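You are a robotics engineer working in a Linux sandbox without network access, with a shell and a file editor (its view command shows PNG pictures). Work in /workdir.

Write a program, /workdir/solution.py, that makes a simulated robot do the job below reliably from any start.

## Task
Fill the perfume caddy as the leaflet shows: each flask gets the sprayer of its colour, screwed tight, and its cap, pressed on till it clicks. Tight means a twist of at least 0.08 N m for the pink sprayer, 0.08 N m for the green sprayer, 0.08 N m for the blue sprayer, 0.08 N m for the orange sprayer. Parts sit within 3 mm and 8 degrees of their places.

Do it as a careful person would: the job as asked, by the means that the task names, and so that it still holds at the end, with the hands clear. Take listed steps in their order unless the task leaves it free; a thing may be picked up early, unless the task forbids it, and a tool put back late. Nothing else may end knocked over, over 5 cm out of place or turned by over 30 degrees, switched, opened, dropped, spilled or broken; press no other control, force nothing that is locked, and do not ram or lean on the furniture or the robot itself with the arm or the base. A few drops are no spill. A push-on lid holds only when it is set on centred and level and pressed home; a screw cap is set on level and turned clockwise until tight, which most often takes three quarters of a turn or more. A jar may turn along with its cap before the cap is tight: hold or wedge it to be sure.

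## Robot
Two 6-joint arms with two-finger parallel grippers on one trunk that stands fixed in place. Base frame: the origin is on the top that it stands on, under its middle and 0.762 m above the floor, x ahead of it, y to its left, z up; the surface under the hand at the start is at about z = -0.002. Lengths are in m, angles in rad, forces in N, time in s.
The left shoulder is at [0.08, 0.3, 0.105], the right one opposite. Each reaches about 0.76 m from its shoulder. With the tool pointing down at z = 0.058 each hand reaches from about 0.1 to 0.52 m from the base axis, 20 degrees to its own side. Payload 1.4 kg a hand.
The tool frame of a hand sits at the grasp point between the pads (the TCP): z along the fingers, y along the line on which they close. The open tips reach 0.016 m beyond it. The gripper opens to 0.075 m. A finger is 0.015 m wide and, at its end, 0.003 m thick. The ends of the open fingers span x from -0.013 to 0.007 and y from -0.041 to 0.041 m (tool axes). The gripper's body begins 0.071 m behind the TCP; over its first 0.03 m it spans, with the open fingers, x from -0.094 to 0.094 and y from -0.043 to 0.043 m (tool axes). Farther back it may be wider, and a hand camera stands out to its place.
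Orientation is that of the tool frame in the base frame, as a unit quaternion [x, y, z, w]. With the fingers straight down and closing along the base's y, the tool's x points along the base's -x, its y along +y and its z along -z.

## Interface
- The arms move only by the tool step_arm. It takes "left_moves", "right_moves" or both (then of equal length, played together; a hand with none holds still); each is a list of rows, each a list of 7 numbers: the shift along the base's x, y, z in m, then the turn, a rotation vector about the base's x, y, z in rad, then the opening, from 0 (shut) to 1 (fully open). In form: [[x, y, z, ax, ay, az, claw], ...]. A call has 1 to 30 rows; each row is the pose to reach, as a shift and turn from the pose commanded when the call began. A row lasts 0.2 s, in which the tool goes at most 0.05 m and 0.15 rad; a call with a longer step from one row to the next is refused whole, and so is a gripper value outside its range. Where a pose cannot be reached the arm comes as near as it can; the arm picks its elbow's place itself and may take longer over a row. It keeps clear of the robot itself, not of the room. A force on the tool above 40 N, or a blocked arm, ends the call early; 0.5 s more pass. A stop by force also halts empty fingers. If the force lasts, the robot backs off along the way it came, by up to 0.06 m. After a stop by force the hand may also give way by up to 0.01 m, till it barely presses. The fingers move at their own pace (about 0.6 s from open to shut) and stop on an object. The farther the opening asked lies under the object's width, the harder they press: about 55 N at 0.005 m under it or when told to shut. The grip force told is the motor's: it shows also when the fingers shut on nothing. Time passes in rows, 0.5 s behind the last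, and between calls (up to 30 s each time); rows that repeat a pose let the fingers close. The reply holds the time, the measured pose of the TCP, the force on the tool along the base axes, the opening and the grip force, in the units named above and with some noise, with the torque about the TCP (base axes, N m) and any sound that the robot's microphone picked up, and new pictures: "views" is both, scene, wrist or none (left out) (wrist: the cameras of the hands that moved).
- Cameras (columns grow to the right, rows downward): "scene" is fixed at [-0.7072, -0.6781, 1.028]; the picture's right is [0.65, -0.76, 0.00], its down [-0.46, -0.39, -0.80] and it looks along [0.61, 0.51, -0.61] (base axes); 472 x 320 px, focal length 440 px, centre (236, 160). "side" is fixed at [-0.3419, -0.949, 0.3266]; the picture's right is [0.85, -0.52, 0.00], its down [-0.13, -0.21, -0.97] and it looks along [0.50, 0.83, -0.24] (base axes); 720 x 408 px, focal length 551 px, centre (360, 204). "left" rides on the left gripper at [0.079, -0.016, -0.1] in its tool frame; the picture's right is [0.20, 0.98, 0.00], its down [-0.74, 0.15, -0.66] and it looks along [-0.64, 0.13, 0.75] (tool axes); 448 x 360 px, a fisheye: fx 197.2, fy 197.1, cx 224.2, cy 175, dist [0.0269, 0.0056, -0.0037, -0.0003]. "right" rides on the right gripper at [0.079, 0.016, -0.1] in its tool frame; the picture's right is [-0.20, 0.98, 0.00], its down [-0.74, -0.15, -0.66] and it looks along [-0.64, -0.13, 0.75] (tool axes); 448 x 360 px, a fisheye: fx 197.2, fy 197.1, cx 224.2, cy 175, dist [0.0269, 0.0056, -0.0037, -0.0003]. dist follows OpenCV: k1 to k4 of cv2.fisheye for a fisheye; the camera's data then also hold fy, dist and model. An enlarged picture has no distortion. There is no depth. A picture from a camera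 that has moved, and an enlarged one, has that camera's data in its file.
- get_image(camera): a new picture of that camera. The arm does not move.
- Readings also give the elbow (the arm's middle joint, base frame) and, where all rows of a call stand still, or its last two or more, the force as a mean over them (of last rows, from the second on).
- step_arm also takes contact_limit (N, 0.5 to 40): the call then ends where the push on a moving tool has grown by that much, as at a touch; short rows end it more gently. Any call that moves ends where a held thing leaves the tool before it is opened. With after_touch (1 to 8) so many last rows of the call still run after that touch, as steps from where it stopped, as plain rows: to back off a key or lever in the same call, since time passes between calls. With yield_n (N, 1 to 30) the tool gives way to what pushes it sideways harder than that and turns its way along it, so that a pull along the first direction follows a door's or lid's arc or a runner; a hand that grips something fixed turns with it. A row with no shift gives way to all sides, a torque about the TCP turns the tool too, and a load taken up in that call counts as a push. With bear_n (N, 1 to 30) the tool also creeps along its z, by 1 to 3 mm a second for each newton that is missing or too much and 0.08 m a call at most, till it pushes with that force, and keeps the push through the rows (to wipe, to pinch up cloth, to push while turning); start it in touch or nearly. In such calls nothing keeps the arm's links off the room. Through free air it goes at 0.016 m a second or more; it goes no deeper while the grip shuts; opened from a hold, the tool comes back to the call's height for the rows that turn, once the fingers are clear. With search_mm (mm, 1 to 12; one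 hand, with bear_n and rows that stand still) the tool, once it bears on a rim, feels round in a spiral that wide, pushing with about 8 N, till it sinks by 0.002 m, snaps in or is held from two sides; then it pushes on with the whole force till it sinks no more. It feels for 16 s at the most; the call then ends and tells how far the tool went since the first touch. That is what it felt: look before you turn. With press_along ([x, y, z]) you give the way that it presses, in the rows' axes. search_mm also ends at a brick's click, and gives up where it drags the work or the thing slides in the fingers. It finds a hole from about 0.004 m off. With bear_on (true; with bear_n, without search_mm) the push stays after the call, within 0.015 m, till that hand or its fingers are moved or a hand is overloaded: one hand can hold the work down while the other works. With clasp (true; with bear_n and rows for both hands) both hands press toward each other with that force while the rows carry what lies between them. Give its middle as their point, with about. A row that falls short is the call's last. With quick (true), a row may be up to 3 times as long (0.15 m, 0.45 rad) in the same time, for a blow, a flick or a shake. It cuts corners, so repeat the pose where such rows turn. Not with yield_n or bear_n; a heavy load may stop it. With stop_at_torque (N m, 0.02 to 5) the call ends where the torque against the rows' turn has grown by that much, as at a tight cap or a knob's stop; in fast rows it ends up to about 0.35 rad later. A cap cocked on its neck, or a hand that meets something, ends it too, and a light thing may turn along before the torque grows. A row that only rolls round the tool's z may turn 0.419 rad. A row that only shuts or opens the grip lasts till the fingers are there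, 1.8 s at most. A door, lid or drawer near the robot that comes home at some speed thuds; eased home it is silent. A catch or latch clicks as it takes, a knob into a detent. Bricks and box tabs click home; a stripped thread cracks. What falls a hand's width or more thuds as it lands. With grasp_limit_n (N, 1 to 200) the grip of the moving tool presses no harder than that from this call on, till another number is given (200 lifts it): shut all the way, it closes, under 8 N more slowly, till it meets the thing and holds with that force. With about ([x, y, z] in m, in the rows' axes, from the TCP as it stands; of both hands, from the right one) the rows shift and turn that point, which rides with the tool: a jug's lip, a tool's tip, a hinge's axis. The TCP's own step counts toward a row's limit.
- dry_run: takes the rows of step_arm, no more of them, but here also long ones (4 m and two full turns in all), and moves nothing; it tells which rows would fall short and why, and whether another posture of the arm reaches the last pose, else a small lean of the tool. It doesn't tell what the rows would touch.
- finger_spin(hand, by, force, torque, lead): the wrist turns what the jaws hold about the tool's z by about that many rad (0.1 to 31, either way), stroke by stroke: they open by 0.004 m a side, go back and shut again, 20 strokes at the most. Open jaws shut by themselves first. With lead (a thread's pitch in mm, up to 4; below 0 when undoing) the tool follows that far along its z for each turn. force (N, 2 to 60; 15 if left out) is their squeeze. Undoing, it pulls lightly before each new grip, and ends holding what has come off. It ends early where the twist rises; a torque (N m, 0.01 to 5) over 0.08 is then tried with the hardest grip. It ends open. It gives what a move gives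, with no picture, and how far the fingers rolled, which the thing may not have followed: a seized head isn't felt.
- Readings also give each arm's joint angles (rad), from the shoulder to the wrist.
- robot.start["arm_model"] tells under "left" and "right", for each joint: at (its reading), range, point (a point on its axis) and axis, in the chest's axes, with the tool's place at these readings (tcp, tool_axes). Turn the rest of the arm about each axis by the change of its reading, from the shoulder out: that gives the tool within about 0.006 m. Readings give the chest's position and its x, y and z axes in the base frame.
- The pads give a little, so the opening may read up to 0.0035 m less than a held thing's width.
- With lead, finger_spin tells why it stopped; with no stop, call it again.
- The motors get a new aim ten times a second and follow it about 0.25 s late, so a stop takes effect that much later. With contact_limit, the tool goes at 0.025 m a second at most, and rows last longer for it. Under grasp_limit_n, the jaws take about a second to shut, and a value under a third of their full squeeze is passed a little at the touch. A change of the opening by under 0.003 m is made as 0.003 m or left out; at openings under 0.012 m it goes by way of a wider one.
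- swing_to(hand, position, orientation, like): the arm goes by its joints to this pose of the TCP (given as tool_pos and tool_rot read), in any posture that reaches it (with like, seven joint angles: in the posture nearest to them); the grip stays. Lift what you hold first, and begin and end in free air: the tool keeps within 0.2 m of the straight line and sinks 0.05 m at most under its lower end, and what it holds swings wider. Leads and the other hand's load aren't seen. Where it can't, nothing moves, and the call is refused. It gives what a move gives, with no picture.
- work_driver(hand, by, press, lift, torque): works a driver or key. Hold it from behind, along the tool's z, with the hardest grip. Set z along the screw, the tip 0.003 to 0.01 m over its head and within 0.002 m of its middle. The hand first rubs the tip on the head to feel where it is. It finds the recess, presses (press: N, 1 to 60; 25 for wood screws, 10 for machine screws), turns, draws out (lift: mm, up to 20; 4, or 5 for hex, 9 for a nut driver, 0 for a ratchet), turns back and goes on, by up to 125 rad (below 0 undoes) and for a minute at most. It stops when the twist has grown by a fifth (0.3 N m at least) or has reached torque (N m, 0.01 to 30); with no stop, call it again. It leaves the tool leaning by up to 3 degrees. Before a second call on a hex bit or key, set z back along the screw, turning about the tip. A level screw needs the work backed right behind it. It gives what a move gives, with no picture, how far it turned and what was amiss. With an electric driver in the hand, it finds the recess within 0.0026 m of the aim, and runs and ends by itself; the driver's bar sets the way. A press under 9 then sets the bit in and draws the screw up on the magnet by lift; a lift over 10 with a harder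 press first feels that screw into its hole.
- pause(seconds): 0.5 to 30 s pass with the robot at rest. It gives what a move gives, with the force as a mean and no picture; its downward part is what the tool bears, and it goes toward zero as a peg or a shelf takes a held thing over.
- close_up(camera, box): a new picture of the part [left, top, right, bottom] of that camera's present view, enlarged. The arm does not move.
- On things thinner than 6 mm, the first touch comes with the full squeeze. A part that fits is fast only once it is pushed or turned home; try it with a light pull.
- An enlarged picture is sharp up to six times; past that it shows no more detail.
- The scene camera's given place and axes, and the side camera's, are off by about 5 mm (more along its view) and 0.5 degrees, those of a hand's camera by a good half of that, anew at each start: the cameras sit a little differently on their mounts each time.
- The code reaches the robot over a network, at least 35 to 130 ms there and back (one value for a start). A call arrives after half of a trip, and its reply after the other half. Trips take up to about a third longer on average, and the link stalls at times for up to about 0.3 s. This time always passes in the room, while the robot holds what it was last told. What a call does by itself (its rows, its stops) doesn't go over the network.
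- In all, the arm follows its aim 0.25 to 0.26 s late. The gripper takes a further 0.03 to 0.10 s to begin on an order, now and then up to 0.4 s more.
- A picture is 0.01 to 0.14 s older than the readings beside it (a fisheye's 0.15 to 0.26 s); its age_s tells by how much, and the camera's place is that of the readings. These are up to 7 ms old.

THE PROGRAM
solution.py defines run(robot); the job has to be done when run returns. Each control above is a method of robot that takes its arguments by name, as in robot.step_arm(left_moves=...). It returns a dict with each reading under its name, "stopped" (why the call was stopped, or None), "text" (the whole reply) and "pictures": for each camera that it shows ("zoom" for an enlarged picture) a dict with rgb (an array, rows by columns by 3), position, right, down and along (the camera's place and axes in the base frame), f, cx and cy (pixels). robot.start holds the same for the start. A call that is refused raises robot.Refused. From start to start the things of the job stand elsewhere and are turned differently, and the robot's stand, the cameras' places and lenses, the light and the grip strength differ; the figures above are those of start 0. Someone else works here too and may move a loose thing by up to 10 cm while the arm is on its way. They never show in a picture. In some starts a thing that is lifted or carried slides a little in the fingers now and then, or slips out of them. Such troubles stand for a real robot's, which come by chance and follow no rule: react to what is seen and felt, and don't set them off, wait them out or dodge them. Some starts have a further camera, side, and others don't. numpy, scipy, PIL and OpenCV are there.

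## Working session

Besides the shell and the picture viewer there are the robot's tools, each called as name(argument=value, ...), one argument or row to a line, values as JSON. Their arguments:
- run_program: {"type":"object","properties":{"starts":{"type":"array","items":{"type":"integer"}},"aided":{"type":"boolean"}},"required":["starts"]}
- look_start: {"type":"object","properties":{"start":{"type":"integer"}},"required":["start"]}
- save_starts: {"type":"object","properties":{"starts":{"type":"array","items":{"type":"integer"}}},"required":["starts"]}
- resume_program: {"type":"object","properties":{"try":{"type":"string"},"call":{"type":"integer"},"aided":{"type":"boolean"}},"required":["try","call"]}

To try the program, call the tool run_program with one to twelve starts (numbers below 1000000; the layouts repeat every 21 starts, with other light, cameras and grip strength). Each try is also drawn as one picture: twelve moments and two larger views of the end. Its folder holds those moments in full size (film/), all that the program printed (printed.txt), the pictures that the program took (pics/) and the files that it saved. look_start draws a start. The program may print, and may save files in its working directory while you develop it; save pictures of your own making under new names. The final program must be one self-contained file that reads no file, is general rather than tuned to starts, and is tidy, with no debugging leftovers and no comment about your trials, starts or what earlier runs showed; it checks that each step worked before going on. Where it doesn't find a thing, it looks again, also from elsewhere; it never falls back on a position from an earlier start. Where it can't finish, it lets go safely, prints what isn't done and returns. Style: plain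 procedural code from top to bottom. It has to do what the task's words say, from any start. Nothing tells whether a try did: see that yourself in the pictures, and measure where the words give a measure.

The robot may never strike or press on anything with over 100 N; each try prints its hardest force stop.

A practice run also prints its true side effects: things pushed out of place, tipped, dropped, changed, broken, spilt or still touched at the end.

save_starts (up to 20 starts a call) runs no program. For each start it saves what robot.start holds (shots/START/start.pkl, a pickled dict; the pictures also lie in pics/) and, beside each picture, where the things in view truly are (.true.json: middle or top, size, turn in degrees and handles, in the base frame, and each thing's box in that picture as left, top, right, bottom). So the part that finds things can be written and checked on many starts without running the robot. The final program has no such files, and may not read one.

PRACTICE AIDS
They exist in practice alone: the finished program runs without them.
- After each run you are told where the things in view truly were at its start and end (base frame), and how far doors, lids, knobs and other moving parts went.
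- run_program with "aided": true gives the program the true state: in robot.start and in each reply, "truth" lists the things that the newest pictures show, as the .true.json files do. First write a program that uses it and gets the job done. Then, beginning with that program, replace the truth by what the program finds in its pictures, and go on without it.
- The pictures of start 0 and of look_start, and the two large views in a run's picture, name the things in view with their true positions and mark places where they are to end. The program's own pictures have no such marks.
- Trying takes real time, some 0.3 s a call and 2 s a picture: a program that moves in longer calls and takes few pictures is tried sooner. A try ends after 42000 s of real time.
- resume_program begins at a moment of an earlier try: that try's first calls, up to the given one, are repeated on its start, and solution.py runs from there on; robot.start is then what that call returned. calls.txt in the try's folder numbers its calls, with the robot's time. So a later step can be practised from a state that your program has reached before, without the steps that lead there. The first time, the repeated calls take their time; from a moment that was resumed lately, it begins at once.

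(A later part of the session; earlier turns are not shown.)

View /tmp/a.png

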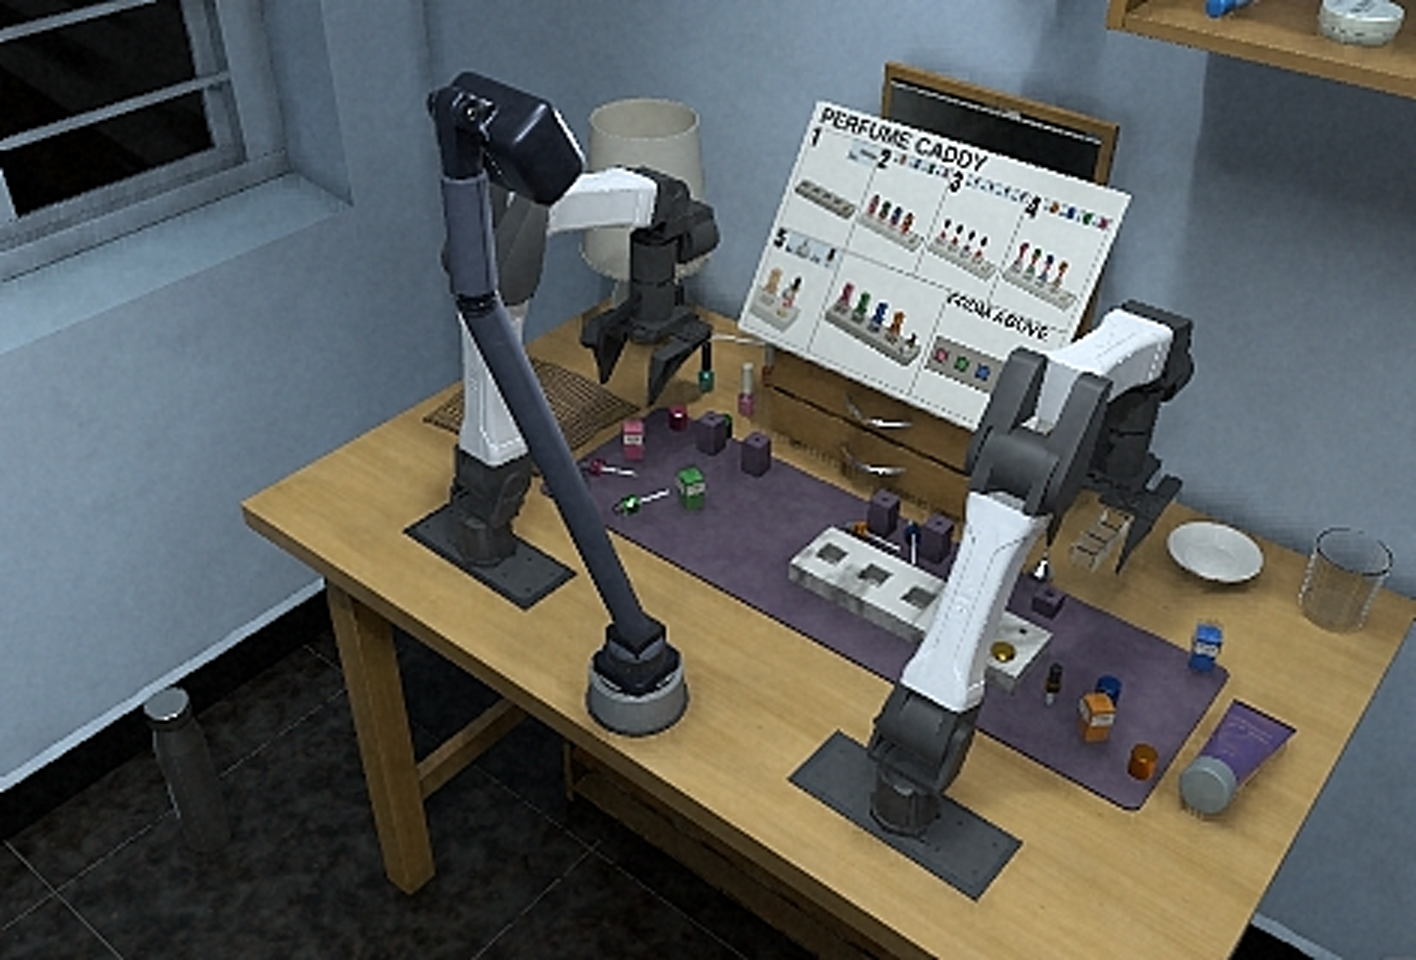

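```bash
cd /workdir; python3 -c "
import cv2, numpy as np, os
ims=[cv2.imread(f'shots/{i}/pics/000_scene.png') for i in range(20) if i!=17]
print([i.shape for i in ims])
ims=[cv2.resize(i,(472,320)) for i in ims]
ims.append(ims[0]*0)
for k in range(2):
    sub=ims[k*12:(k+1)*12]
    while len(sub)<12: sub.append(ims[-1])
    cv2.imwrite(f'/tmp/m{k}.png',np.vstack([np.hstack(sub[r*4:r*4+4]) for r in range(3)]))
"
python3 -c "
import json,pickle
for i in range(20):
    if i==17: continue
    s=pickle.load(open(f'shots/{i}/start.pkl','rb'))
    print(i, list(s['pictures']), s['left_tool_pos'], s['right_tool_pos'], s['pictures']['scene']['position'], s['pictures']['scene']['f'], s['chest position'])
    T=json.load(open(f'shots/{i}/pics/000_scene.true.json'))['things']
    print('   ', '; '.join(f\"{t['name'].replace('scent ','').replace('flask cap','cap')} {t['centre'][0]:.2f},{t['centre'][1]:.2f},{t['centre'][2]:.3f} t{t['tilt']}\"+(f\" y{t['yaw']}\" if 'caddy' in t['name'] else '') for t in T))
" | cut -c1-900
```

```text
[(320, 472, 3), (320, 472, 3), (320, 472, 3), (320, 472, 3), (320, 472, 3), (320, 472, 3), (320, 472, 3), (320, 472, 3), (320, 472, 3), (320, 472, 3), (320, 472, 3), (320, 472, 3), (320, 472, 3), (320, 472, 3), (320, 472, 3), (320, 472, 3), (320, 472, 3), (320, 472, 3), (320, 472, 3)]
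0 ['scene', 'right', 'left', 'side'] [0.3056, 0.2963, 0.122] [0.3968, -0.2965, 0.1201] [-0.7072 -0.6781  1.028 ] 439.6 [0.0001, 0.0, 0.1049]
    pink flask 0.31,0.29,0.038 t0; green flask 0.28,0.17,0.038 t0; blue flask 0.43,-0.44,0.038 t0; orange flask 0.26,-0.40,0.038 t0; little funnel 0.46,-0.23,0.019 t15; dropper 0.28,-0.34,0.030 t0; pink sprayer 0.26,0.29,0.014 t90; pink cap 0.41,0.30,0.017 t0; green sprayer 0.24,0.21,0.014 t90; green cap 0.43,0.24,0.017 t0; blue sprayer 0.40,-0.09,0.014 t90; blue cap 0.32,-0.38,0.017 t0; orange sprayer 0.37,-0.05,0.014 t90; orange cap 0.25,-0.45,0.017 t0; lipstick stand 0.55,-0.26,0.013 t0; perfume caddy 0.30,-0.15,0.021 t0 y-89.0
1 ['scene', 'right', 'left', 'side'] [0.397, 0.2957, 0.1192] [0.3061, -0.2959, 0.1249] [-0.3725 -0.6824  0.7006] 416.9 [0.0001, 0.0, 0.105]
    pink flask 0.25,0.29,0.039 t0; green flask 0.27,0.12,0.039 t0; blue flask 0.26,-0.46,0.039 t0; orange flask 0.21,-0.43,0.039 t0; little funnel 0.36,-0.36,0.023 t0; dropper 0.42,-0.11,0.032 t0; pink sprayer 0.41,0.09,0.016 t90; pink cap 0.46,0.28,0.019 t0; green sprayer 0.37,0.28,0.016 t90; green cap 0.35,0.18,0.019 t0; blue sprayer 0.40,-0.28,0.010 t90; blue cap 0.29,-0.41,0.019 t0; orange sprayer 0.42,-0.16,0.016 t90; orange cap 0.35,-0.45,0.019 t0; nail polish cap 0.54,0.28,0.044 t0; perfume caddy 0.27,-0.18,0.023 t0 y-96.0
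2 ['scene', 'right', 'left', 'side'] [0.3974, 0.296, 0.1249] [0.3991, -0.2959, 0.1269] [-0.4182 -0.5713  0.7927] 350.2 [0.0, 0.0001, 0.1049]
    pink flask 0.32,0.18,0.037 t0; green flask 0.26,0.28,0.037 t0; blue flask 0.36,-0.45,0.037 t0; orange flask 0.42,-0.45,0.037 t0; little funnel 0.41,-0.21,0.021 t0; dropper 0.36,-0.31,0.030 t0; pink sprayer 0.38,0.23,0.014 t90; pink cap 0.25,0.18,0.017 t0; green sprayer 0.34,0.13,0.014 t90; green cap 0.27,0.13,0.017 t0; blue sprayer 0.40,-0.12,0.045 t0; blue cap 0.23,-0.36,0.017 t0; orange sprayer 0.40,-0.04,0.045 t0; orange cap 0.26,-0.42,0.017 t0; nail polish cap 0.50,0.24,0.042 t0; nail polish cap 0.52,0.32,0.042 t0
3 ['scene', 'right', 'left', 'side'] [0.394, 0.2958, 0.1153] [0.3972, -0.2958, 0.1201] [-0.5773 -1.1545  1.2238] 439.6 [0.0, -0.0, 0.1051]
    pink flask 0.24,0.14,0.037 t0; green flask 0.29,0.18,0.037 t0; blue flask 0.32,-0.41,0.037 t0; orange flask 0.38,-0.36,0.037 t0; little funnel 0.45,-0.34,0.021 t0; dropper 0.44,-0.20,0.030 t0; pink sprayer 0.37,0.16,0.014 t90; pink cap 0.26,0.25,0.017 t0; green sprayer 0.34,0.21,0.014 t90; green cap 0.37,0.28,0.017 t0; blue sprayer 0.39,-0.09,0.014 t90; blue cap 0.25,-0.37,0.017 t0; orange sprayer 0.43,-0.14,0.014 t90; orange cap 0.45,-0.40,0.017 t0; nail polish cap 0.51,0.25,0.042 t0; nail polish cap 0.52,0.33,0.042 t0
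4 ['scene', 'right', 'left', 'side'] [0.3041, 0.2961, 0.1289] [0.3973, -0.2961, 0.1202] [-0.2393 -0.6733  0.7708] 374.8 [-0.0001, 0.0001, 0.1051]
    pink flask 0.38,0.32,0.039 t0; green flask 0.27,0.13,0.039 t0; blue flask 0.18,-0.38,0.039 t0; orange flask 0.28,-0.42,0.039 t0; little funnel 0.35,-0.18,0.023 t0; dropper 0.31,-0.33,0.031 t0; pink sprayer 0.41,0.24,0.019 t112; pink cap 0.29,0.17,0.019 t0; green sprayer 0.20,0.19,0.015 t90; green cap 0.20,0.33,0.019 t0; blue sprayer 0.35,-0.24,0.015 t90; blue cap 0.34,-0.39,0.019 t0; orange sprayer 0.41,-0.15,0.015 t90; orange cap 0.41,-0.38,0.016 t19; lipstick stand 0.51,-0.27,0.014 t0; nail polish cap 0.48,0.24,0.044 t0
5 ['scene', 'right', 'left', 'side'] [0.3978, 0.2963, 0.1222] [0.3044, -0.2969, 0.1266] [-0.5159 -0.3495  0.872 ] 360.5 [0.0, 0.0001, 0.105]
    pink flask 0.32,0.29,0.037 t0; green flask 0.24,0.19,0.037 t0; blue flask 0.18,-0.42,0.037 t0; orange flask 0.26,-0.42,0.037 t0; little funnel 0.36,-0.20,0.021 t0; dropper 0.38,-0.10,0.030 t0; pink sprayer 0.39,0.29,0.014 t90; pink cap 0.26,0.24,0.017 t0; green sprayer 0.38,0.20,0.014 t90; green cap 0.44,0.29,0.017 t0; blue sprayer 0.41,-0.19,0.014 t91; blue cap 0.34,-0.47,0.017 t0; orange sprayer 0.36,-0.25,0.014 t90; orange cap 0.41,-0.47,0.009 t90; nail polish cap 0.53,0.28,0.042 t0; nail polish cap 0.51,0.20,0.042 t0
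6 ['scene', 'right', 'left', 'side'] [0.3879, 0.2204, 0.1284] [0.3998, -0.2963, 0.1266] [-0.4701 -0.4546  0.7998] 376.0 [0.0001, 0.0002, 0.1051]
    pink flask 0.38,0.31,0.033 t0; green flask 0.32,0.17,0.033 t0; blue flask 0.43,-0.38,0.033 t0; orange flask 0.24,-0.38,0.033 t0; little funnel 0.45,-0.31,0.017 t0; dropper 0.24,-0.32,0.025 t0; pink sprayer 0.32,0.31,0.009 t90; pink cap 0.28,0.24,0.012 t0; green sprayer 0.23,0.17,0.009 t90; green cap 0.44,0.31,0.012 t0; blue sprayer 0.42,-0.04,0.042 t0; blue cap 0.29,-0.36,0.012 t0; orange sprayer 0.39,-0.07,0.009 t90; orange cap 0.34,-0.40,0.012 t0; nail polish cap 0.51,0.25,0.038 t0; nail polish bottle 0.51,0.25,0.016 t0
7 ['scene', 'right', 'left', 'side'] [0.397, 0.3, 0.1153] [0.3964, -0.2961, 0.1206] [-0.3808 -1.11    0.8314] 439.6 [0.0001, 0.0001, 0.1052]
    pink flask 0.26,0.23,0.030 t0; green flask 0.32,0.20,0.030 t0; blue flask 0.33,-0.44,0.030 t0; orange flask 0.46,-0.42,0.030 t0; little funnel 0.40,-0.16,0.014 t0; dropper 0.41,-0.22,0.023 t0; pink sprayer 0.27,0.17,0.007 t90; pink cap 0.33,0.28,0.010 t0; green sprayer 0.26,0.29,0.007 t90; green cap 0.21,0.20,0.010 t0; blue sprayer 0.45,-0.32,0.007 t90; blue cap 0.36,-0.36,0.010 t0; orange sprayer 0.42,-0.09,0.007 t90; orange cap 0.49,-0.47,0.004 t0; nail polish cap 0.49,0.26,0.035 t0; nail polish cap 0.50,0.34,0.035 t0
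8 ['scene', 'right', 'left', 'side'] [0.3943, 0.2964, 0.1148] [0.397, -0.296, 0.12] [-0.4826 -0.5864  1.1916] 439.6 [0.0002, 0.0002, 0.1049]
    pink flask 0.22,0.17,0.040 t0; green flask 0.30,0.32,0.040 t0; blue flask 0.31,-0.38,0.040 t0; orange flask 0.38,-0.35,0.040 t0; little funnel 0.39,-0.17,0.024 t0; dropper 0.41,-0.07,0.032 t0; pink sprayer 0.18,0.23,0.016 t90; pink cap 0.32,0.18,0.020 t0; green sprayer 0.40,0.30,0.016 t90; green cap 0.39,0.24,0.020 t0; blue sprayer 0.36,-0.29,0.016 t90; blue cap 0.25,-0.39,0.020 t0; orange sprayer 0.39,-0.03,0.016 t90; orange cap 0.20,-0.37,0.020 t0; nail polish cap 0.46,0.27,0.045 t0; nail polish cap 0.47,0.35,0.045 t0
9 ['scene', 'right', 'left', 'side'] [0.3972, 0.2956, 0.1151] [0.3973, -0.2961, 0.1201] [-0.6115 -0.5186  1.1648] 439.6 [-0.0001, -0.0001, 0.105]
    pink flask 0.29,0.33,0.038 t0; green flask 0.23,0.21,0.038 t0; blue flask 0.34,-0.40,0.038 t0; orange flask 0.52,-0.42,0.012 t90; little funnel 0.41,-0.15,0.022 t0; dropper 0.38,-0.29,0.031 t0; pink sprayer 0.26,0.26,0.015 t90; pink cap 0.36,0.28,0.018 t0; green sprayer 0.23,0.30,0.015 t90; green cap 0.30,0.26,0.018 t0; blue sprayer 0.46,-0.33,0.015 t90; blue cap 0.28,-0.40,0.018 t0; orange sprayer 0.41,-0.04,0.046 t0; orange cap 0.41,-0.39,0.018 t0; nail polish cap 0.51,0.25,0.043 t0; nail polish cap 0.52,0.33,0.043 t0
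10 ['scene', 'right', 'left', 'side'] [0.3073, 0.2959, 0.1171] [0.3973, -0.296, 0.1202] [-0.5294 -0.9843  0.8425] 439.6 [-0.0002, -0.0001, 0.105]
    pink flask 0.22,0.30,0.034 t0; green flask 0.27,0.16,0.034 t0; blue flask 0.39,-0.43,0.034 t0; orange flask 0.37,-0.36,0.034 t0; little funnel 0.44,-0.20,0.018 t0; dropper 0.42,-0.33,0.026 t0; pink sprayer 0.36,0.18,0.010 t90; pink cap 0.36,0.27,0.013 t0; green sprayer 0.27,0.20,0.010 t90; green cap 0.42,0.33,0.013 t0; blue sprayer 0.46,-0.02,0.004 t90; blue cap 0.30,-0.42,0.013 t0; orange sprayer 0.39,-0.14,0.010 t90; orange cap 0.48,-0.42,0.013 t0; nail polish cap 0.49,0.27,0.039 t0; perfume caddy 0.32,-0.14,0.017 t0 y-86.0
11 ['scene', 'right', 'left', 'side'] [0.3959, 0.2955, 0.1314] [0.3053, -0.2966, 0.1259] [-0.6103 -1.1881  1.2342] 439.6 [0.0001, -0.0002, 0.105]
    pink flask 0.25,0.29,0.034 t0; green flask 0.26,0.15,0.034 t0; blue flask 0.23,-0.49,0.034 t0; orange flask 0.17,-0.44,0.034 t0; little funnel 0.39,-0.35,0.018 t0; dropper 0.21,-0.38,0.027 t0; pink sprayer 0.27,0.23,0.011 t90; pink cap 0.46,0.15,0.014 t0; green sprayer 0.47,0.24,0.005 t90; green cap 0.39,0.18,0.014 t0; blue sprayer 0.37,-0.22,0.011 t90; blue cap 0.35,-0.42,0.014 t0; orange sprayer 0.43,-0.25,0.005 t90; orange cap 0.27,-0.41,0.014 t0; perfume caddy 0.27,-0.20,0.018 t0 y-97.0; nail polish cap 0.54,0.25,0.039 t0
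12 ['scene', 'right', 'left', 'side'] [0.3957, 0.2957, 0.1203] [0.305, -0.2962, 0.1252] [-0.3852 -0.6989  0.6621] 398.5 [-0.0001, -0.0001, 0.105]
    pink flask 0.25,0.17,0.035 t0; green flask 0.35,0.10,0.035 t0; blue flask 0.22,-0.38,0.035 t0; orange flask 0.28,-0.44,0.035 t0; little funnel 0.38,-0.24,0.019 t0; dropper 0.40,-0.34,0.027 t0; pink sprayer 0.43,0.09,0.018 t119; pink cap 0.26,0.32,0.015 t0; green sprayer 0.49,0.33,0.005 t90; green cap 0.32,0.27,0.015 t0; blue sprayer 0.33,-0.34,0.011 t90; blue cap 0.42,-0.40,0.007 t90; orange sprayer 0.20,-0.11,0.011 t90; orange cap 0.19,-0.44,0.015 t0; nail polish cap 0.53,0.29,0.040 t0; nail polish cap 0.52,0.21,0.040 t0
13 ['scene', 'right', 'left', 'side'] [0.3962, 0.2956, 0.1289] [0.306, -0.2965, 0.1253] [-0.4873 -0.5714  0.7603] 388.8 [0.0, 0.0001, 0.1051]
    pink flask 0.22,0.20,0.033 t0; green flask 0.29,0.18,0.033 t0; blue flask 0.19,-0.39,0.033 t0; orange flask 0.33,-0.38,0.033 t0; little funnel 0.35,-0.23,0.017 t0; dropper 0.41,-0.27,0.020 t0; pink sprayer 0.36,0.24,0.010 t90; pink cap 0.38,0.32,0.013 t0; green sprayer 0.22,0.15,0.010 t90; green cap 0.25,0.29,0.013 t0; blue sprayer 0.41,-0.19,0.010 t90; blue cap 0.39,-0.39,0.013 t0; orange sprayer 0.40,-0.06,0.010 t90; orange cap 0.28,-0.46,0.013 t0; nail polish cap 0.49,0.32,0.038 t0; nail polish cap 0.48,0.24,0.038 t0
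14 ['scene', 'right', 'left', 'side'] [0.3957, 0.2992, 0.1122] [0.3981, -0.2957, 0.1199] [-0.7428 -0.8947  0.7297] 439.6 [-0.0001, 0.0, 0.105]
    pink flask 0.27,0.30,0.031 t0; green flask 0.28,0.14,0.031 t0; blue flask 0.36,-0.42,0.031 t0; orange flask 0.25,-0.36,0.031 t0; little funnel 0.40,-0.17,0.015 t0; dropper 0.37,-0.23,0.023 t0; pink sprayer 0.22,0.15,0.007 t90; pink cap 0.46,0.26,0.003 t90; green sprayer 0.27,0.25,0.007 t90; green cap 0.32,0.33,0.011 t0; blue sprayer 0.36,-0.04,0.007 t90; blue cap 0.46,-0.42,0.003 t90; orange sprayer 0.40,-0.08,0.007 t90; orange cap 0.45,-0.28,0.008 t17; nail polish cap 0.50,0.26,0.036 t0; nail polish cap 0.51,0.34,0.036 t0
15 ['scene', 'right', 'left', 'side'] [0.3954, 0.2959, 0.1088] [0.3985, -0.2956, 0.1201] [-0.1861 -0.8986  0.5384] 417.9 [-0.0001, -0.0001, 0.1051]
    pink flask 0.23,0.16,0.030 t0; green flask 0.29,0.30,0.030 t0; blue flask 0.29,-0.37,0.030 t0; orange flask 0.52,-0.36,0.004 t90; little funnel 0.44,-0.21,0.014 t0; dropper 0.41,-0.07,0.023 t0; pink sprayer 0.35,0.27,0.007 t90; pink cap 0.36,0.31,0.010 t0; green sprayer 0.31,0.15,0.007 t90; green cap 0.23,0.29,0.010 t0; blue sprayer 0.49,-0.31,0.001 t90; blue cap 0.40,-0.34,0.010 t0; orange sprayer 0.39,-0.12,0.007 t90; orange cap 0.41,-0.44,0.010 t0; nail polish cap 0.49,0.27,0.035 t0; nail polish cap 0.50,0.35,0.035 t0
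16 ['scene', 'right', 'left', 'side'] [0.3955, 0.2961, 0.1173] [0.3976, -0.2964, 0.1201] [-0.3762 -0.5832  0.8003] 398.4 [0.0001, 0.0001, 0.105]
    pink flask 0.29,0.23,0.039 t0; green flask 0.23,0.30,0.039 t0; blue flask 0.22,-0.43,0.039 t0; orange flask 0.29,-0.39,0.039 t0; little funnel 0.45,-0.24,0.021 t18; dropper 0.36,-0.35,0.031 t0; pink sprayer 0.23,0.21,0.015 t90; pink cap 0.24,0.16,0.018 t0; green sprayer 0.44,0.30,0.015 t90; green cap 0.42,0.17,0.018 t0; blue sprayer 0.38,-0.12,0.015 t90; blue cap 0.41,-0.39,0.018 t0; orange sprayer 0.43,-0.13,0.015 t90; orange cap 0.34,-0.44,0.018 t0; nail polish cap 0.51,0.24,0.044 t0; nail polish cap 0.52,0.32,0.044 t0
18 ['scene', 'right', 'left', 'side'] [0.3974, 0.2959, 0.1233] [0.3053, -0.2963, 0.1253] [-0.7259 -0.9066  0.7482] 439.6 [-0.0, 0.0, 0.1051]
    pink flask 0.24,0.12,0.032 t0; green flask 0.32,0.13,0.032 t0; blue flask 0.29,-0.47,0.032 t0; orange flask 0.32,-0.41,0.032 t0; little funnel 0.39,-0.23,0.016 t0; dropper 0.22,-0.36,0.024 t0; pink sprayer 0.52,0.30,0.002 t90; pink cap 0.28,0.27,0.012 t0; green sprayer 0.39,0.30,0.008 t90; green cap 0.37,0.24,0.012 t0; blue sprayer 0.43,-0.19,0.002 t90; blue cap 0.24,-0.46,0.012 t0; orange sprayer 0.43,-0.28,0.008 t90; orange cap 0.42,-0.47,0.009 t18; perfume caddy 0.29,-0.19,0.015 t0 y-95.0; nail polish cap 0.55,0.28,0.037 t0
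19 ['scene', 'right', 'left', 'side'] [0.3982, 0.2957, 0.1147] [0.398, -0.296, 0.128] [-0.5237 -0.4661  0.8018] 365.2 [-0.0002, 0.0001, 0.1051]
    pink flask 0.22,0.15,0.034 t0; green flask 0.28,0.14,0.034 t0; blue flask 0.32,-0.44,0.034 t0; orange flask 0.45,-0.42,0.008 t90; little funnel 0.41,-0.18,0.018 t0; dropper 0.35,-0.18,0.026 t0; pink sprayer 0.46,0.28,0.010 t90; pink cap 0.23,0.30,0.013 t0; green sprayer 0.26,0.22,0.010 t90; green cap 0.36,0.30,0.013 t0; blue sprayer 0.42,-0.09,0.010 t90; blue cap 0.39,-0.48,0.013 t0; orange sprayer 0.35,-0.12,0.010 t90; orange cap 0.22,-0.44,0.013 t0; nail polish cap 0.53,0.29,0.039 t0; nail polish cap 0.51,0.21,0.039 t0
```

View /tmp/m0.png

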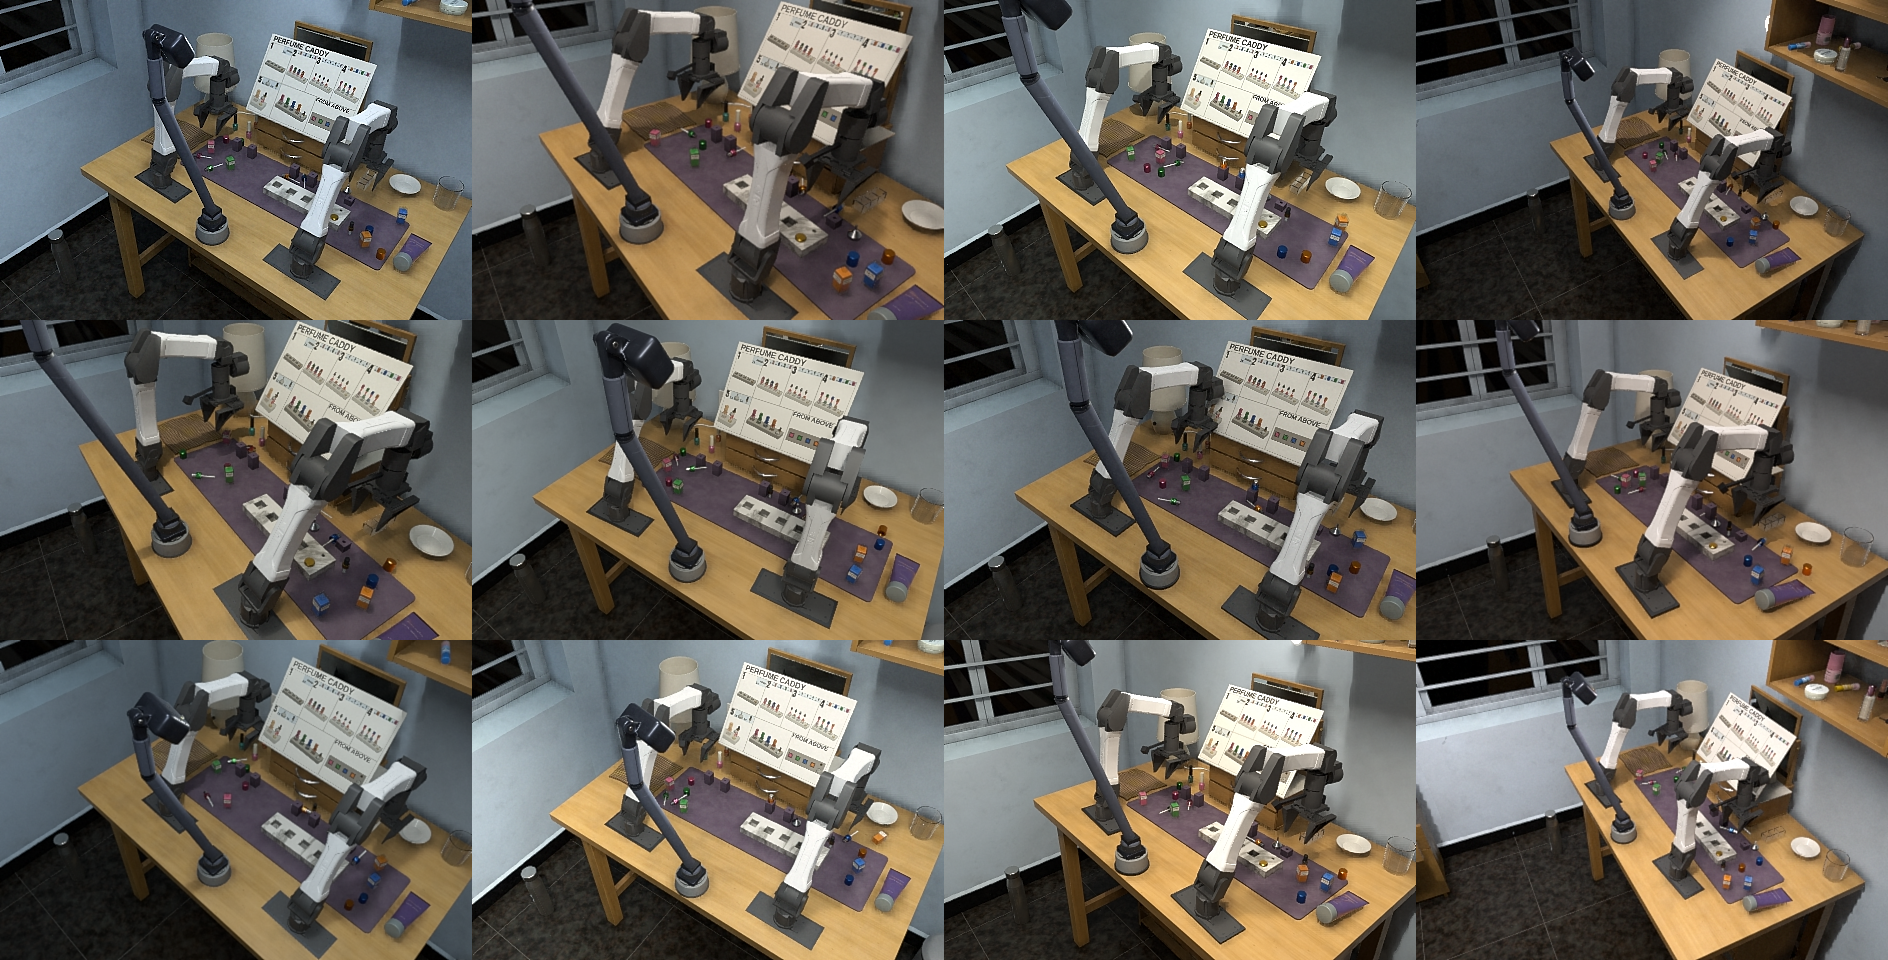

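```bash
cd /workdir; cat > solution.py <<'EOF'
import numpy as np, time, cv2, pickle
def run(robot):
    r = robot.step_arm(right_moves=[[-0.01*i, -0.02*i, 0.005*i, 0,0,0,1] for i in range(1,16)], left_moves=[[0,0,0.005*i, 0,0,0,1] for i in range(1,16)])
    print(r['text'])
    print({k:v for k,v in r.items() if k not in ('text','pictures')})
    for i,(cam,box) in enumerate([('scene',[240,25,385,150]),('scene',[245,30,325,90]),('scene',[300,45,380,110]),('scene',[240,70,320,130]),('scene',[295,90,370,150]),('scene',[255,155,360,235]),('scene',[190,125,265,180]),('side',[395,190,560,310]),('left',[100,0,260,130]),('left',[190,40,265,100])]):
        t=time.time()
        z = robot.close_up(camera=cam, box=box)
        p=z['pictures']['zoom']
        print(i, time.time()-t, z['text'], {k:(v.shape if k=='rgb' else v) for k,v in p.items()}, list(z.keys()))
    print(z.get('truth'))
    print([a for a in dir(robot)])
EOF
```

```text
(no output)
```

run_program(
  starts=[0],
  aided=true,
)

```text
start 0: the program ran to its end; ended at 3 s after 11 calls; force stops 0; side effects: none; picture: runs/002_start0/film.png
truly, at the start (base frame, m): pink scent flask middle [0.311, 0.293, 0.038], turned 40.0 degrees; green scent flask middle [0.28, 0.167, 0.038], turned -23.0 degrees; blue scent flask middle [0.432, -0.437, 0.038], turned -158.0 degrees; orange scent flask middle [0.262, -0.395, 0.038], turned -132.0 degrees; little funnel middle [0.457, -0.231, 0.019], turned 124.0 degrees; dropper middle [0.278, -0.338, 0.03], turned -47.0 degrees; pink sprayer middle [0.262, 0.29, 0.014], turned -156.0 degrees; pink flask cap middle [0.406, 0.298, 0.017], turned 74.0 degrees; green sprayer middle [0.239, 0.214, 0.014], turned -109.0 degrees; green flask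 cap middle [0.431, 0.239, 0.017], turned -92.0 degrees; blue sprayer middle [0.395, -0.09, 0.014], turned 123.0 degrees; blue flask cap middle [0.318, -0.383, 0.017], turned -69.0 degrees; orange sprayer middle [0.373, -0.046, 0.014], turned -178.0 degrees; orange flask cap middle [0.254, -0.454, 0.017], turned -147.0 degrees; lipstick stand middle [0.55, -0.256, 0.013], turned 91.0 degrees; perfume caddy middle [0.299, -0.155, 0.021], turned -89.0 degrees
truly, at the end (base frame, m): pink scent flask middle [0.311, 0.293, 0.038], turned 40.0 degrees; green scent flask middle [0.28, 0.167, 0.038], turned -23.0 degrees; blue scent flask middle [0.432, -0.437, 0.038], turned -158.0 degrees; orange scent flask middle [0.262, -0.395, 0.038], turned -132.0 degrees; little funnel middle [0.457, -0.231, 0.019], turned 124.0 degrees; dropper middle [0.278, -0.338, 0.03], turned -47.0 degrees; pink sprayer middle [0.262, 0.29, 0.014], turned -156.0 degrees; pink flask cap middle [0.406, 0.298, 0.017], turned 74.0 degrees; green sprayer middle [0.239, 0.214, 0.014], turned -109.0 degrees; green flask cap middle [0.431, 0.239, 0.017], turned -92.0 degrees; blue sprayer middle [0.395, -0.09, 0.014], turned 123.0 degrees; blue flask cap middle [0.318, -0.383, 0.017], turned -69.0 degrees; orange sprayer middle [0.373, -0.046, 0.014], turned -178.0 degrees; orange flask cap middle [0.254, -0.454, 0.017], turned -147.0 degrees; face wash tube cap middle [0.255, -0.518, 0.03], turned 89.0 degrees; face wash tube middle [0.337, -0.519, 0.014], turned 89.0 degrees
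38], 'size': [0.028, 0.028, 0.068], 'yaw': -158.0, 'tilt': 0, 'foot_top_z': [0.004, 0.072]}, {'name': 'orange scent flask', 'centre': [0.262, -0.395, 0.038], 'size': [0.028, 0.028, 0.068], 'yaw': -132.0, 'tilt': 0, 'foot_top_z': [0.004, 0.072]}, {'name': 'little funnel', 'centre': [0.457, -0.231, 0.019], 'size': [0.033, 0.033, 0.036], 'yaw': 124.0, 'tilt': 15, 'foot_top_z': [-0.004, 0.043]}, {'name': 'dropper', 'centre': [0.278, -0.338, 0.03], 'size': [0.017, 0.017, 0.053], 'yaw': -47.0, 'tilt': 0, 'foot_top_z': [0.004, 0.057]}, {'name': 'pink sprayer', 'centre': [0.262, 0.29, 0.014], 'size': [0.022, 0.021, 0.076], 'yaw': -156.0, 'tilt': 90, 'foot_top_z': [0.004, 0.025]}, {'name': 'pink flask cap', 'centre': [0.406, 0.298, 0.017], 'size': [0.025, 0.024, 0.028], 'yaw': 74.0, 'tilt': 0, 'foot_top_z': [0.004, 0.031]}, {'name': 'green sprayer', 'centre': [0.239, 0.214, 0.014], 'size': [0.022, 0.021, 0.076], 'yaw': -109.0, 'tilt': 90, 'foot_top_z': [0.004, 0.025]}, {'name': 'green flask cap', 'centre': [0.431, 0.239, 0.017], 'size': [0.025, 0.024, 0.028], 'yaw': -92.0, 'tilt': 0, 'foot_top_z': [0.004, 0.031]}, {'name': 'blue sprayer', 'centre': [0.395, -0.09, 0.014], 'size': [0.022, 0.021, 0.076], 'yaw': 123.0, 'tilt': 90, 'foot_top_z': [0.004, 0.025]}, {'name': 'blue flask cap', 'centre': [0.318, -0.383, 0.017], 'size': [0.025, 0.024, 0.028], 'yaw': -69.0, 'tilt': 0, 'foot_top_z': [0.004, 0.031]}, {'name': 'orange sprayer', 'centre': [0.373, -0.046, 0.014], 'size': [0.022, 0.021, 0.076], 'yaw': -178.0, 'tilt': 90, 'foot_top_z': [0.004, 0.025]}, {'name': 'orange flask cap', 'centre': [0.254, -0.454, 0.017], 'size': [0.025, 0.024, 0.028], 'yaw': -147.0, 'tilt': 0, 'foot_top_z': [0.004, 0.031]}, {'name': 'face wash tube cap', 'centre': [0.255, -0.518, 0.03], 'size': [0.05, 0.05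, 0.024], 'yaw': 89.0, 'tilt': 79, 'foot_top_z': [0.003, 0.057]}, {'name': 'face wash tube', 'centre': [0.337, -0.519, 0.014], 'size': [0.068, 0.05, 0.166], 'yaw': 89.0, 'tilt': 79, 'foot_top_z': [-0.027, 0.055]}]
['Refused', '__class__', '__copy__', '__deepcopy__', '__delattr__', '__dict__', '__dir__', '__doc__', '__eq__', '__firstlineno__', '__format__', '__ge__', '__getattr__', '__getattribute__', '__getstate__', '__gt__', '__hash__', '__init__', '__init_subclass__', '__le__', '__lt__', '__module__', '__ne__', '__new__', '__reduce__', '__reduce_ex__', '__repr__', '__setattr__', '__sizeof__', '__static_attributes__', '__str__', '__subclasshook__', '__weakref__', '_answer', '_n', 'start']
```

```bash
cd /workdir; ls -R runs; cut -c1-700 runs/002_start0/printed.txt | head -50; cat runs/002_start0/calls.txt | cut -c1-300
```

```text
runs:
002_start0

runs/002_start0:
calls.txt
film
film.png
pics
printed.txt
solution.py

runs/002_start0/film:
00_0s.png
01_0s.png
02_0s.png
03_0s.png
04_0s.png
05_0s.png
06_3s.png
07_3s.png
08_3s.png
09_3s.png
10_3s.png
11_3s.png

runs/002_start0/pics:
000_left.json
000_left.png
000_right.json
000_right.png
000_scene.json
000_scene.png
000_side.json
000_side.png
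002_zoom.json
002_zoom.png
003_zoom.json
003_zoom.png
004_zoom.json
004_zoom.png
005_zoom.json
005_zoom.png
006_zoom.json
006_zoom.png
007_zoom.json
007_zoom.png
008_zoom.json
008_zoom.png
009_zoom.json
009_zoom.png
010_zoom.json
010_zoom.png
011_zoom.json
011_zoom.png
time: 2.6
left_tool_pos: [0.3041, 0.2962, 0.1718]
left_tool_rot: [0.001, 1.0, -0.003, -0.004]
left_force: [-3.1, 0.0, -2.3]
left_wrist_torque: [0.02, -0.04, -0.01]
left_width: 0.075
left_finger_force: 0.0
left_joint angles: [0.01, 0.08, 0.0, 1.557, 1.511, 1.566, 0.01]
left_elbow: [0.101, 0.3, 0.368]
right_tool_pos: [0.3078, -0.4762, 0.1587]
right_tool_rot: [0.004, 1.0, 0.004, -0.018]
right_force: [1.7, -0.8, 0.5]
right_wrist_torque: [-0.04, -0.01, -0.03]
right_width: 0.075
right_finger_force: 0.2
right_joint angles: [-0.538, 0.312, 0.0, 1.335, 1.531, 1.583, -0.529]
right_elbow: [0.1469, -0.352, 0.3561]
right hand out of reach, approached as far as the arm can: row 10 (row 10: joint 4 at its end (1 is at the shoulder); short by 0.024 m and 0.0 rad)
left joints allow a turn about the tool's z of: [2.094, -2.094]
right joints allow a turn about the tool's z of: [2.793, -1.571]
chest position: [0.0001, 0.0, 0.1049]
chest axes: [[1.0, 0.0, 0.0], [0.0, 1.0, 0.0], [0.0, 0.0, 1.0]]
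{'stopped': None, 'time': 2.6, 'left_tool_pos': [0.3041, 0.2962, 0.1718], 'left_tool_rot': [0.001, 1.0, -0.003, -0.004], 'left_force': [-3.1, 0.0, -2.3], 'left_wrist_torque': [0.02, -0.04, -0.01], 'left_width': 0.075, 'left_finger_force': 0.0, 'left_joint angles': [0.01, 0.08, 0.0, 1.557, 1.511, 1.566, 0.01], 'left_elbow': [0.101, 0.3, 0.368], 'right_tool_pos': [0.3078, -0.4762, 0.1587], 'right_tool_rot': [0.004, 1.0, 0.004, -0.018], 'right_force': [1.7, -0.8, 0.5], 'right_wrist_torque': [-0.04, -0.01, -0.03], 'right_width': 0.075, 'right_finger_force': 0.2, 'right_joint angles': [-0.538, 0.312, 0.0, 1.335, 1.531, 1.583, -0.529], 'right_elbow': [0.1469, -0.352, 0.3561], 'right hand out of re
0 0.31462836265563965 2.56 times; it has an f, cx and cy of its own {'position': array([-0.7072, -0.6781,  1.028 ]), 'right': array([ 0.6467, -0.7627,  0.    ]), 'down': array([-0.4625, -0.3922, -0.7952]), 'along': array([ 0.6065,  0.5143, -0.6064]), 'f': 1125.4, 'cx': 40.2, 'cy': 345.6, 'age_s': 0.026, 'rgb': (320, 472, 3)} ['stopped', 'text', '2.56 times; it has an f, cx and cy of its own', 'truth', 'pictures']
1 0.2389674186706543 5.33 times; it has an f, cx and cy of its own {'position': array([-0.7072, -0.6781,  1.028 ]), 'right': array([ 0.6467, -0.7627,  0.    ]), 'down': array([-0.4625, -0.3922, -0.7952]), 'along': array([ 0.6065,  0.5143, -0.6064]), 'f': 2344.5, 'cx': -25.3, 'cy': 693.3, 'age_s': 0.03, 'rgb': (320, 472, 3)} ['stopped', 'text', '5.33 times; it has an f, cx and cy of its own', 'truth', 'pictures']
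2 0.22391152381896973 4.92 times; it has an f, cx and cy of its own {'position': array([-0.7072, -0.6781,  1.028 ]), 'right': array([ 0.6467, -0.7627,  0.    ]), 'down': array([-0.4625, -0.3922, -0.7952]), 'along': array([ 0.6065,  0.5143, -0.6064]), 'f': 2164.2, 'cx': -276.0, 'cy': 566.2, 'age_s': 0.043, 'rgb': (320, 472, 3)} ['stopped', 'text', '4.92 times; it has an f, cx and cy of its own', 'truth', 'pictures']
3 0.21156644821166992 5.33 times; it has an f, cx and cy of its own {'position': array([-0.7072, -0.6781,  1.028 ]), 'right': array([ 0.6467, -0.7627,  0.    ]), 'down': array([-0.4625, -0.3922, -0.7952]), 'along': array([ 0.6065,  0.5143, -0.6064]), 'f': 2344.5, 'cx': 1.3, 'cy': 480.0, 'age_s': 0.047, 'rgb': (320, 472, 3)} ['stopped', 'text', '5.33 times; it has an f, cx and cy of its own', 'truth', 'pictures']
4 0.21648526191711426 5.33 times; it has an f, cx and cy of its own {'position': array([-0.7072, -0.6781,  1.028 ]), 'right': array([ 0.6467, -0.7627,  0.    ]), 'down': array([-0.4625, -0.3922, -0.7952]), 'along': array([ 0.6065,  0.5143, -0.6064]), 'f': 2344.5, 'cx': -278.7, 'cy': 373.3, 'age_s': 0.027, 'rgb': (320, 472, 3)} ['stopped', 'text', '5.33 times; it has an f, cx and cy of its own', 'truth', 'pictures']
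5 0.23012399673461914 4.00 times; it has an f, cx and cy of its own {'position': array([-0.7072, -0.6781,  1.028 ]), 'right': array([ 0.6467, -0.7627,  0.    ]), 'down': array([-0.4625, -0.3922, -0.7952]), 'along': array([ 0.6065,  0.5143, -0.6064]), 'f': 1758.4, 'cx': -50.0, 'cy': 20.0, 'age_s': 0.041, 'rgb': (320, 472, 3)} ['stopped', 'text', '4.00 times; it has an f, cx and cy of its own', 'truth', 'pictures']
6 0.225632905960083 5.82 times; it has an f, cx and cy of its own {'position': array([-0.7072, -0.6781,  1.028 ]), 'right': array([ 0.6467, -0.7627,  0.    ]), 'down': array([-0.4625, -0.3922, -0.7952]), 'along': array([ 0.6065,  0.5143, -0.6064]), 'f': 2557.7, 'cx': 285.5, 'cy': 203.6, 'age_s': 0.031, 'rgb': (320, 472, 3)} ['stopped', 'text', '5.82 times; it has an f, cx and cy of its own', 'truth', 'pictures']
7 0.43521785736083984 3.40 times; it has an f, cx and cy of its own {'position': array([-0.3419, -0.949 ,  0.3266]), 'right': array([ 0.8547, -0.5192,  0.    ]), 'down': array([-0.1258, -0.2071, -0.9702]), 'along': array([ 0.5037,  0.8292, -0.2424]), 'f': 1874.2, 'cx': -39.5, 'cy': 47.6, 'age_s': 0.027, 'rgb': (408, 720, 3)} ['stopped', 'text', '3.40 times; it has an f, cx and cy of its own', 'truth', 'pictures']
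8 0.4147932529449463 1.79 times; it has an f, cx and cy of its own {'position': array([0.2254, 0.2793, 0.2719]), 'right': array([-0.2016,  0.9795, -0.0032]), 'down': array([0.7421, 0.1548, 0.6522]), 'along': array([ 0.6393,  0.129 , -0.7581]), 'f': 353.5, 'cx': 361.0, 'cy': 519.8, 'age_s': 0.241, 'rgb': (448, 448, 3)} ['stopped', 'text', '1.79 times; it has an f, cx and cy of its own', 'truth', 'pictures']
9 0.33882665634155273 5.03 times; it has an f, cx and cy of its own {'position': array([0.2254, 0.2793, 0.2719]), 'right': array([-0.2016,  0.9795, -0.0032]), 'down': array([0.7421, 0.1548, 0.6522]), 'along': array([ 0.6393,  0.129 , -0.7581]), 'f': 991.4, 'cx': 203.6, 'cy': 825.3, 'age_s': 0.221, 'rgb': (448, 448, 3)} ['stopped', 'text', '5.03 times; it has an f, cx and cy of its own', 'truth', 'pictures']
[{'name': 'pink scent flask', 'centre': [0.311, 0.293, 0.038], 'size': [0.028, 0.028, 0.068], 'yaw': 40.0, 'tilt': 0, 'foot_top_z': [0.004, 0.072]}, {'name': 'green scent flask', 'centre': [0.28, 0.167, 0.038], 'size': [0.028, 0.028, 0.068], 'yaw': -23.0, 'tilt': 0, 'foot_top_z': [0.004, 0.072]}, {'name': 'blue scent flask', 'centre': [0.432, -0.437, 0.038], 'size': [0.028, 0.028, 0.068], 'yaw': -158.0, 'tilt': 0, 'foot_top_z': [0.004, 0.072]}, {'name': 'orange scent flask', 'centre': [0.262, -0.395, 0.038], 'size': [0.028, 0.028, 0.068], 'yaw': -132.0, 'tilt': 0, 'foot_top_z': [0.004, 0.072]}, {'name': 'little funnel', 'centre': [0.457, -0.231, 0.019], 'size': [0.033, 0.033, 0.036], 'yaw': 
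['Refused', '__class__', '__copy__', '__deepcopy__', '__delattr__', '__dict__', '__dir__', '__doc__', '__eq__', '__firstlineno__', '__format__', '__ge__', '__getattr__', '__getattribute__', '__getstate__', '__gt__', '__hash__', '__init__', '__init_subclass__', '__le__', '__lt__', '__module__', '__ne__', '__new__', '__reduce__', '__reduce_ex__', '__repr__', '__setattr__', '__sizeof__', '__static_attributes__', '__str__', '__subclasshook__', '__weakref__', '_answer', '_n', 'start']
1 2.6 s step_arm
2 2.6 s close_up
3 2.7 s close_up
4 2.8 s close_up
5 2.9 s close_up
6 3.0 s close_up
7 3.0 s close_up
8 3.1 s close_up
9 3.2 s close_up
10 3.3 s close_up
11 3.4 s close_up
```

View /workdir/runs/002_start0/film.png

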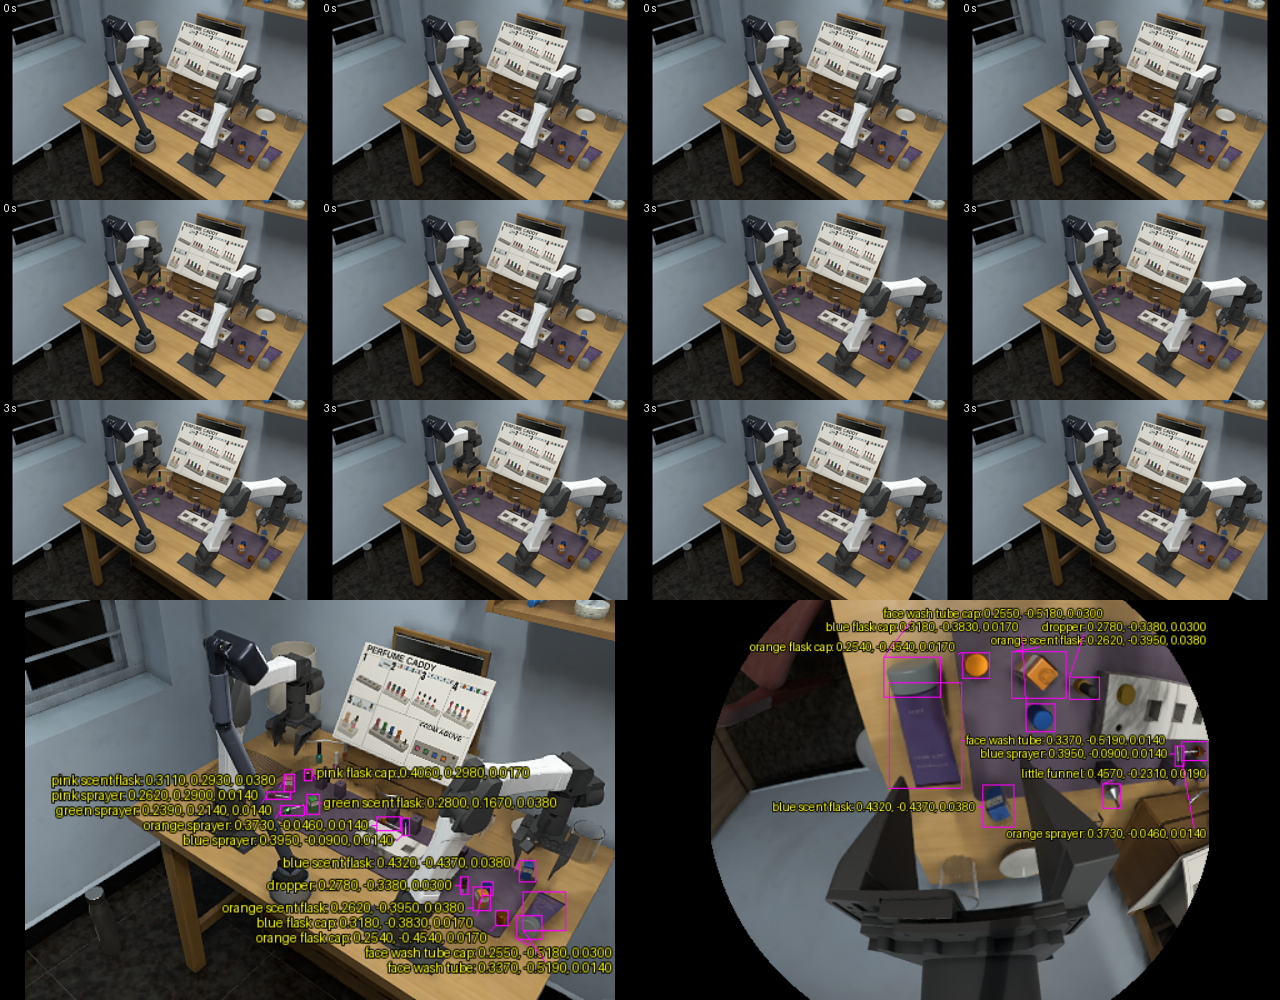

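```bash
cd /workdir; mkdir -p tools; cat > tools/mont.py <<'EOF'
import sys, cv2, numpy as np, os
def mont(files, out, cols=3, w=640, h=None, label=True):
    ims=[]
    for f in files:
        a=cv2.imread(f) if isinstance(f,str) else f
        hh=h or w
        s=min(w/a.shape[1], hh/a.shape[0])
        a=cv2.resize(a,None,fx=s,fy=s,interpolation=cv2.INTER_CUBIC if s>1 else cv2.INTER_AREA)
        if label and isinstance(f,str): cv2.putText(a,os.path.basename(f)[:-4],(3,14),0,0.45,(0,255,255),1)
        ims.append(a)
    rows=[]
    for r in range(0,len(ims),cols):
        sub=ims[r:r+cols]; H=max(i.shape[0] for i in sub)
        row=np.zeros((H,w*cols,3),np.uint8)
        for k,i in enumerate(sub): row[:i.shape[0],k*w:k*w+i.shape[1]]=i[:,:w]
        rows.append(row)
    cv2.imwrite(out,np.vstack(rows))
if __name__=='__main__':
    mont(sys.argv[4:],sys.argv[1],int(sys.argv[2]),int(sys.argv[3]))
EOF
P=runs/002_start0/pics; python3 tools/mont.py /tmp/a.png 2 900 $P/00[3-6]_zoom.png;  python3 tools/mont.py /tmp/b.png 2 800 $P/00[7-9]_zoom.png $P/01[01]_zoom.png
```

```text
(no output)
```

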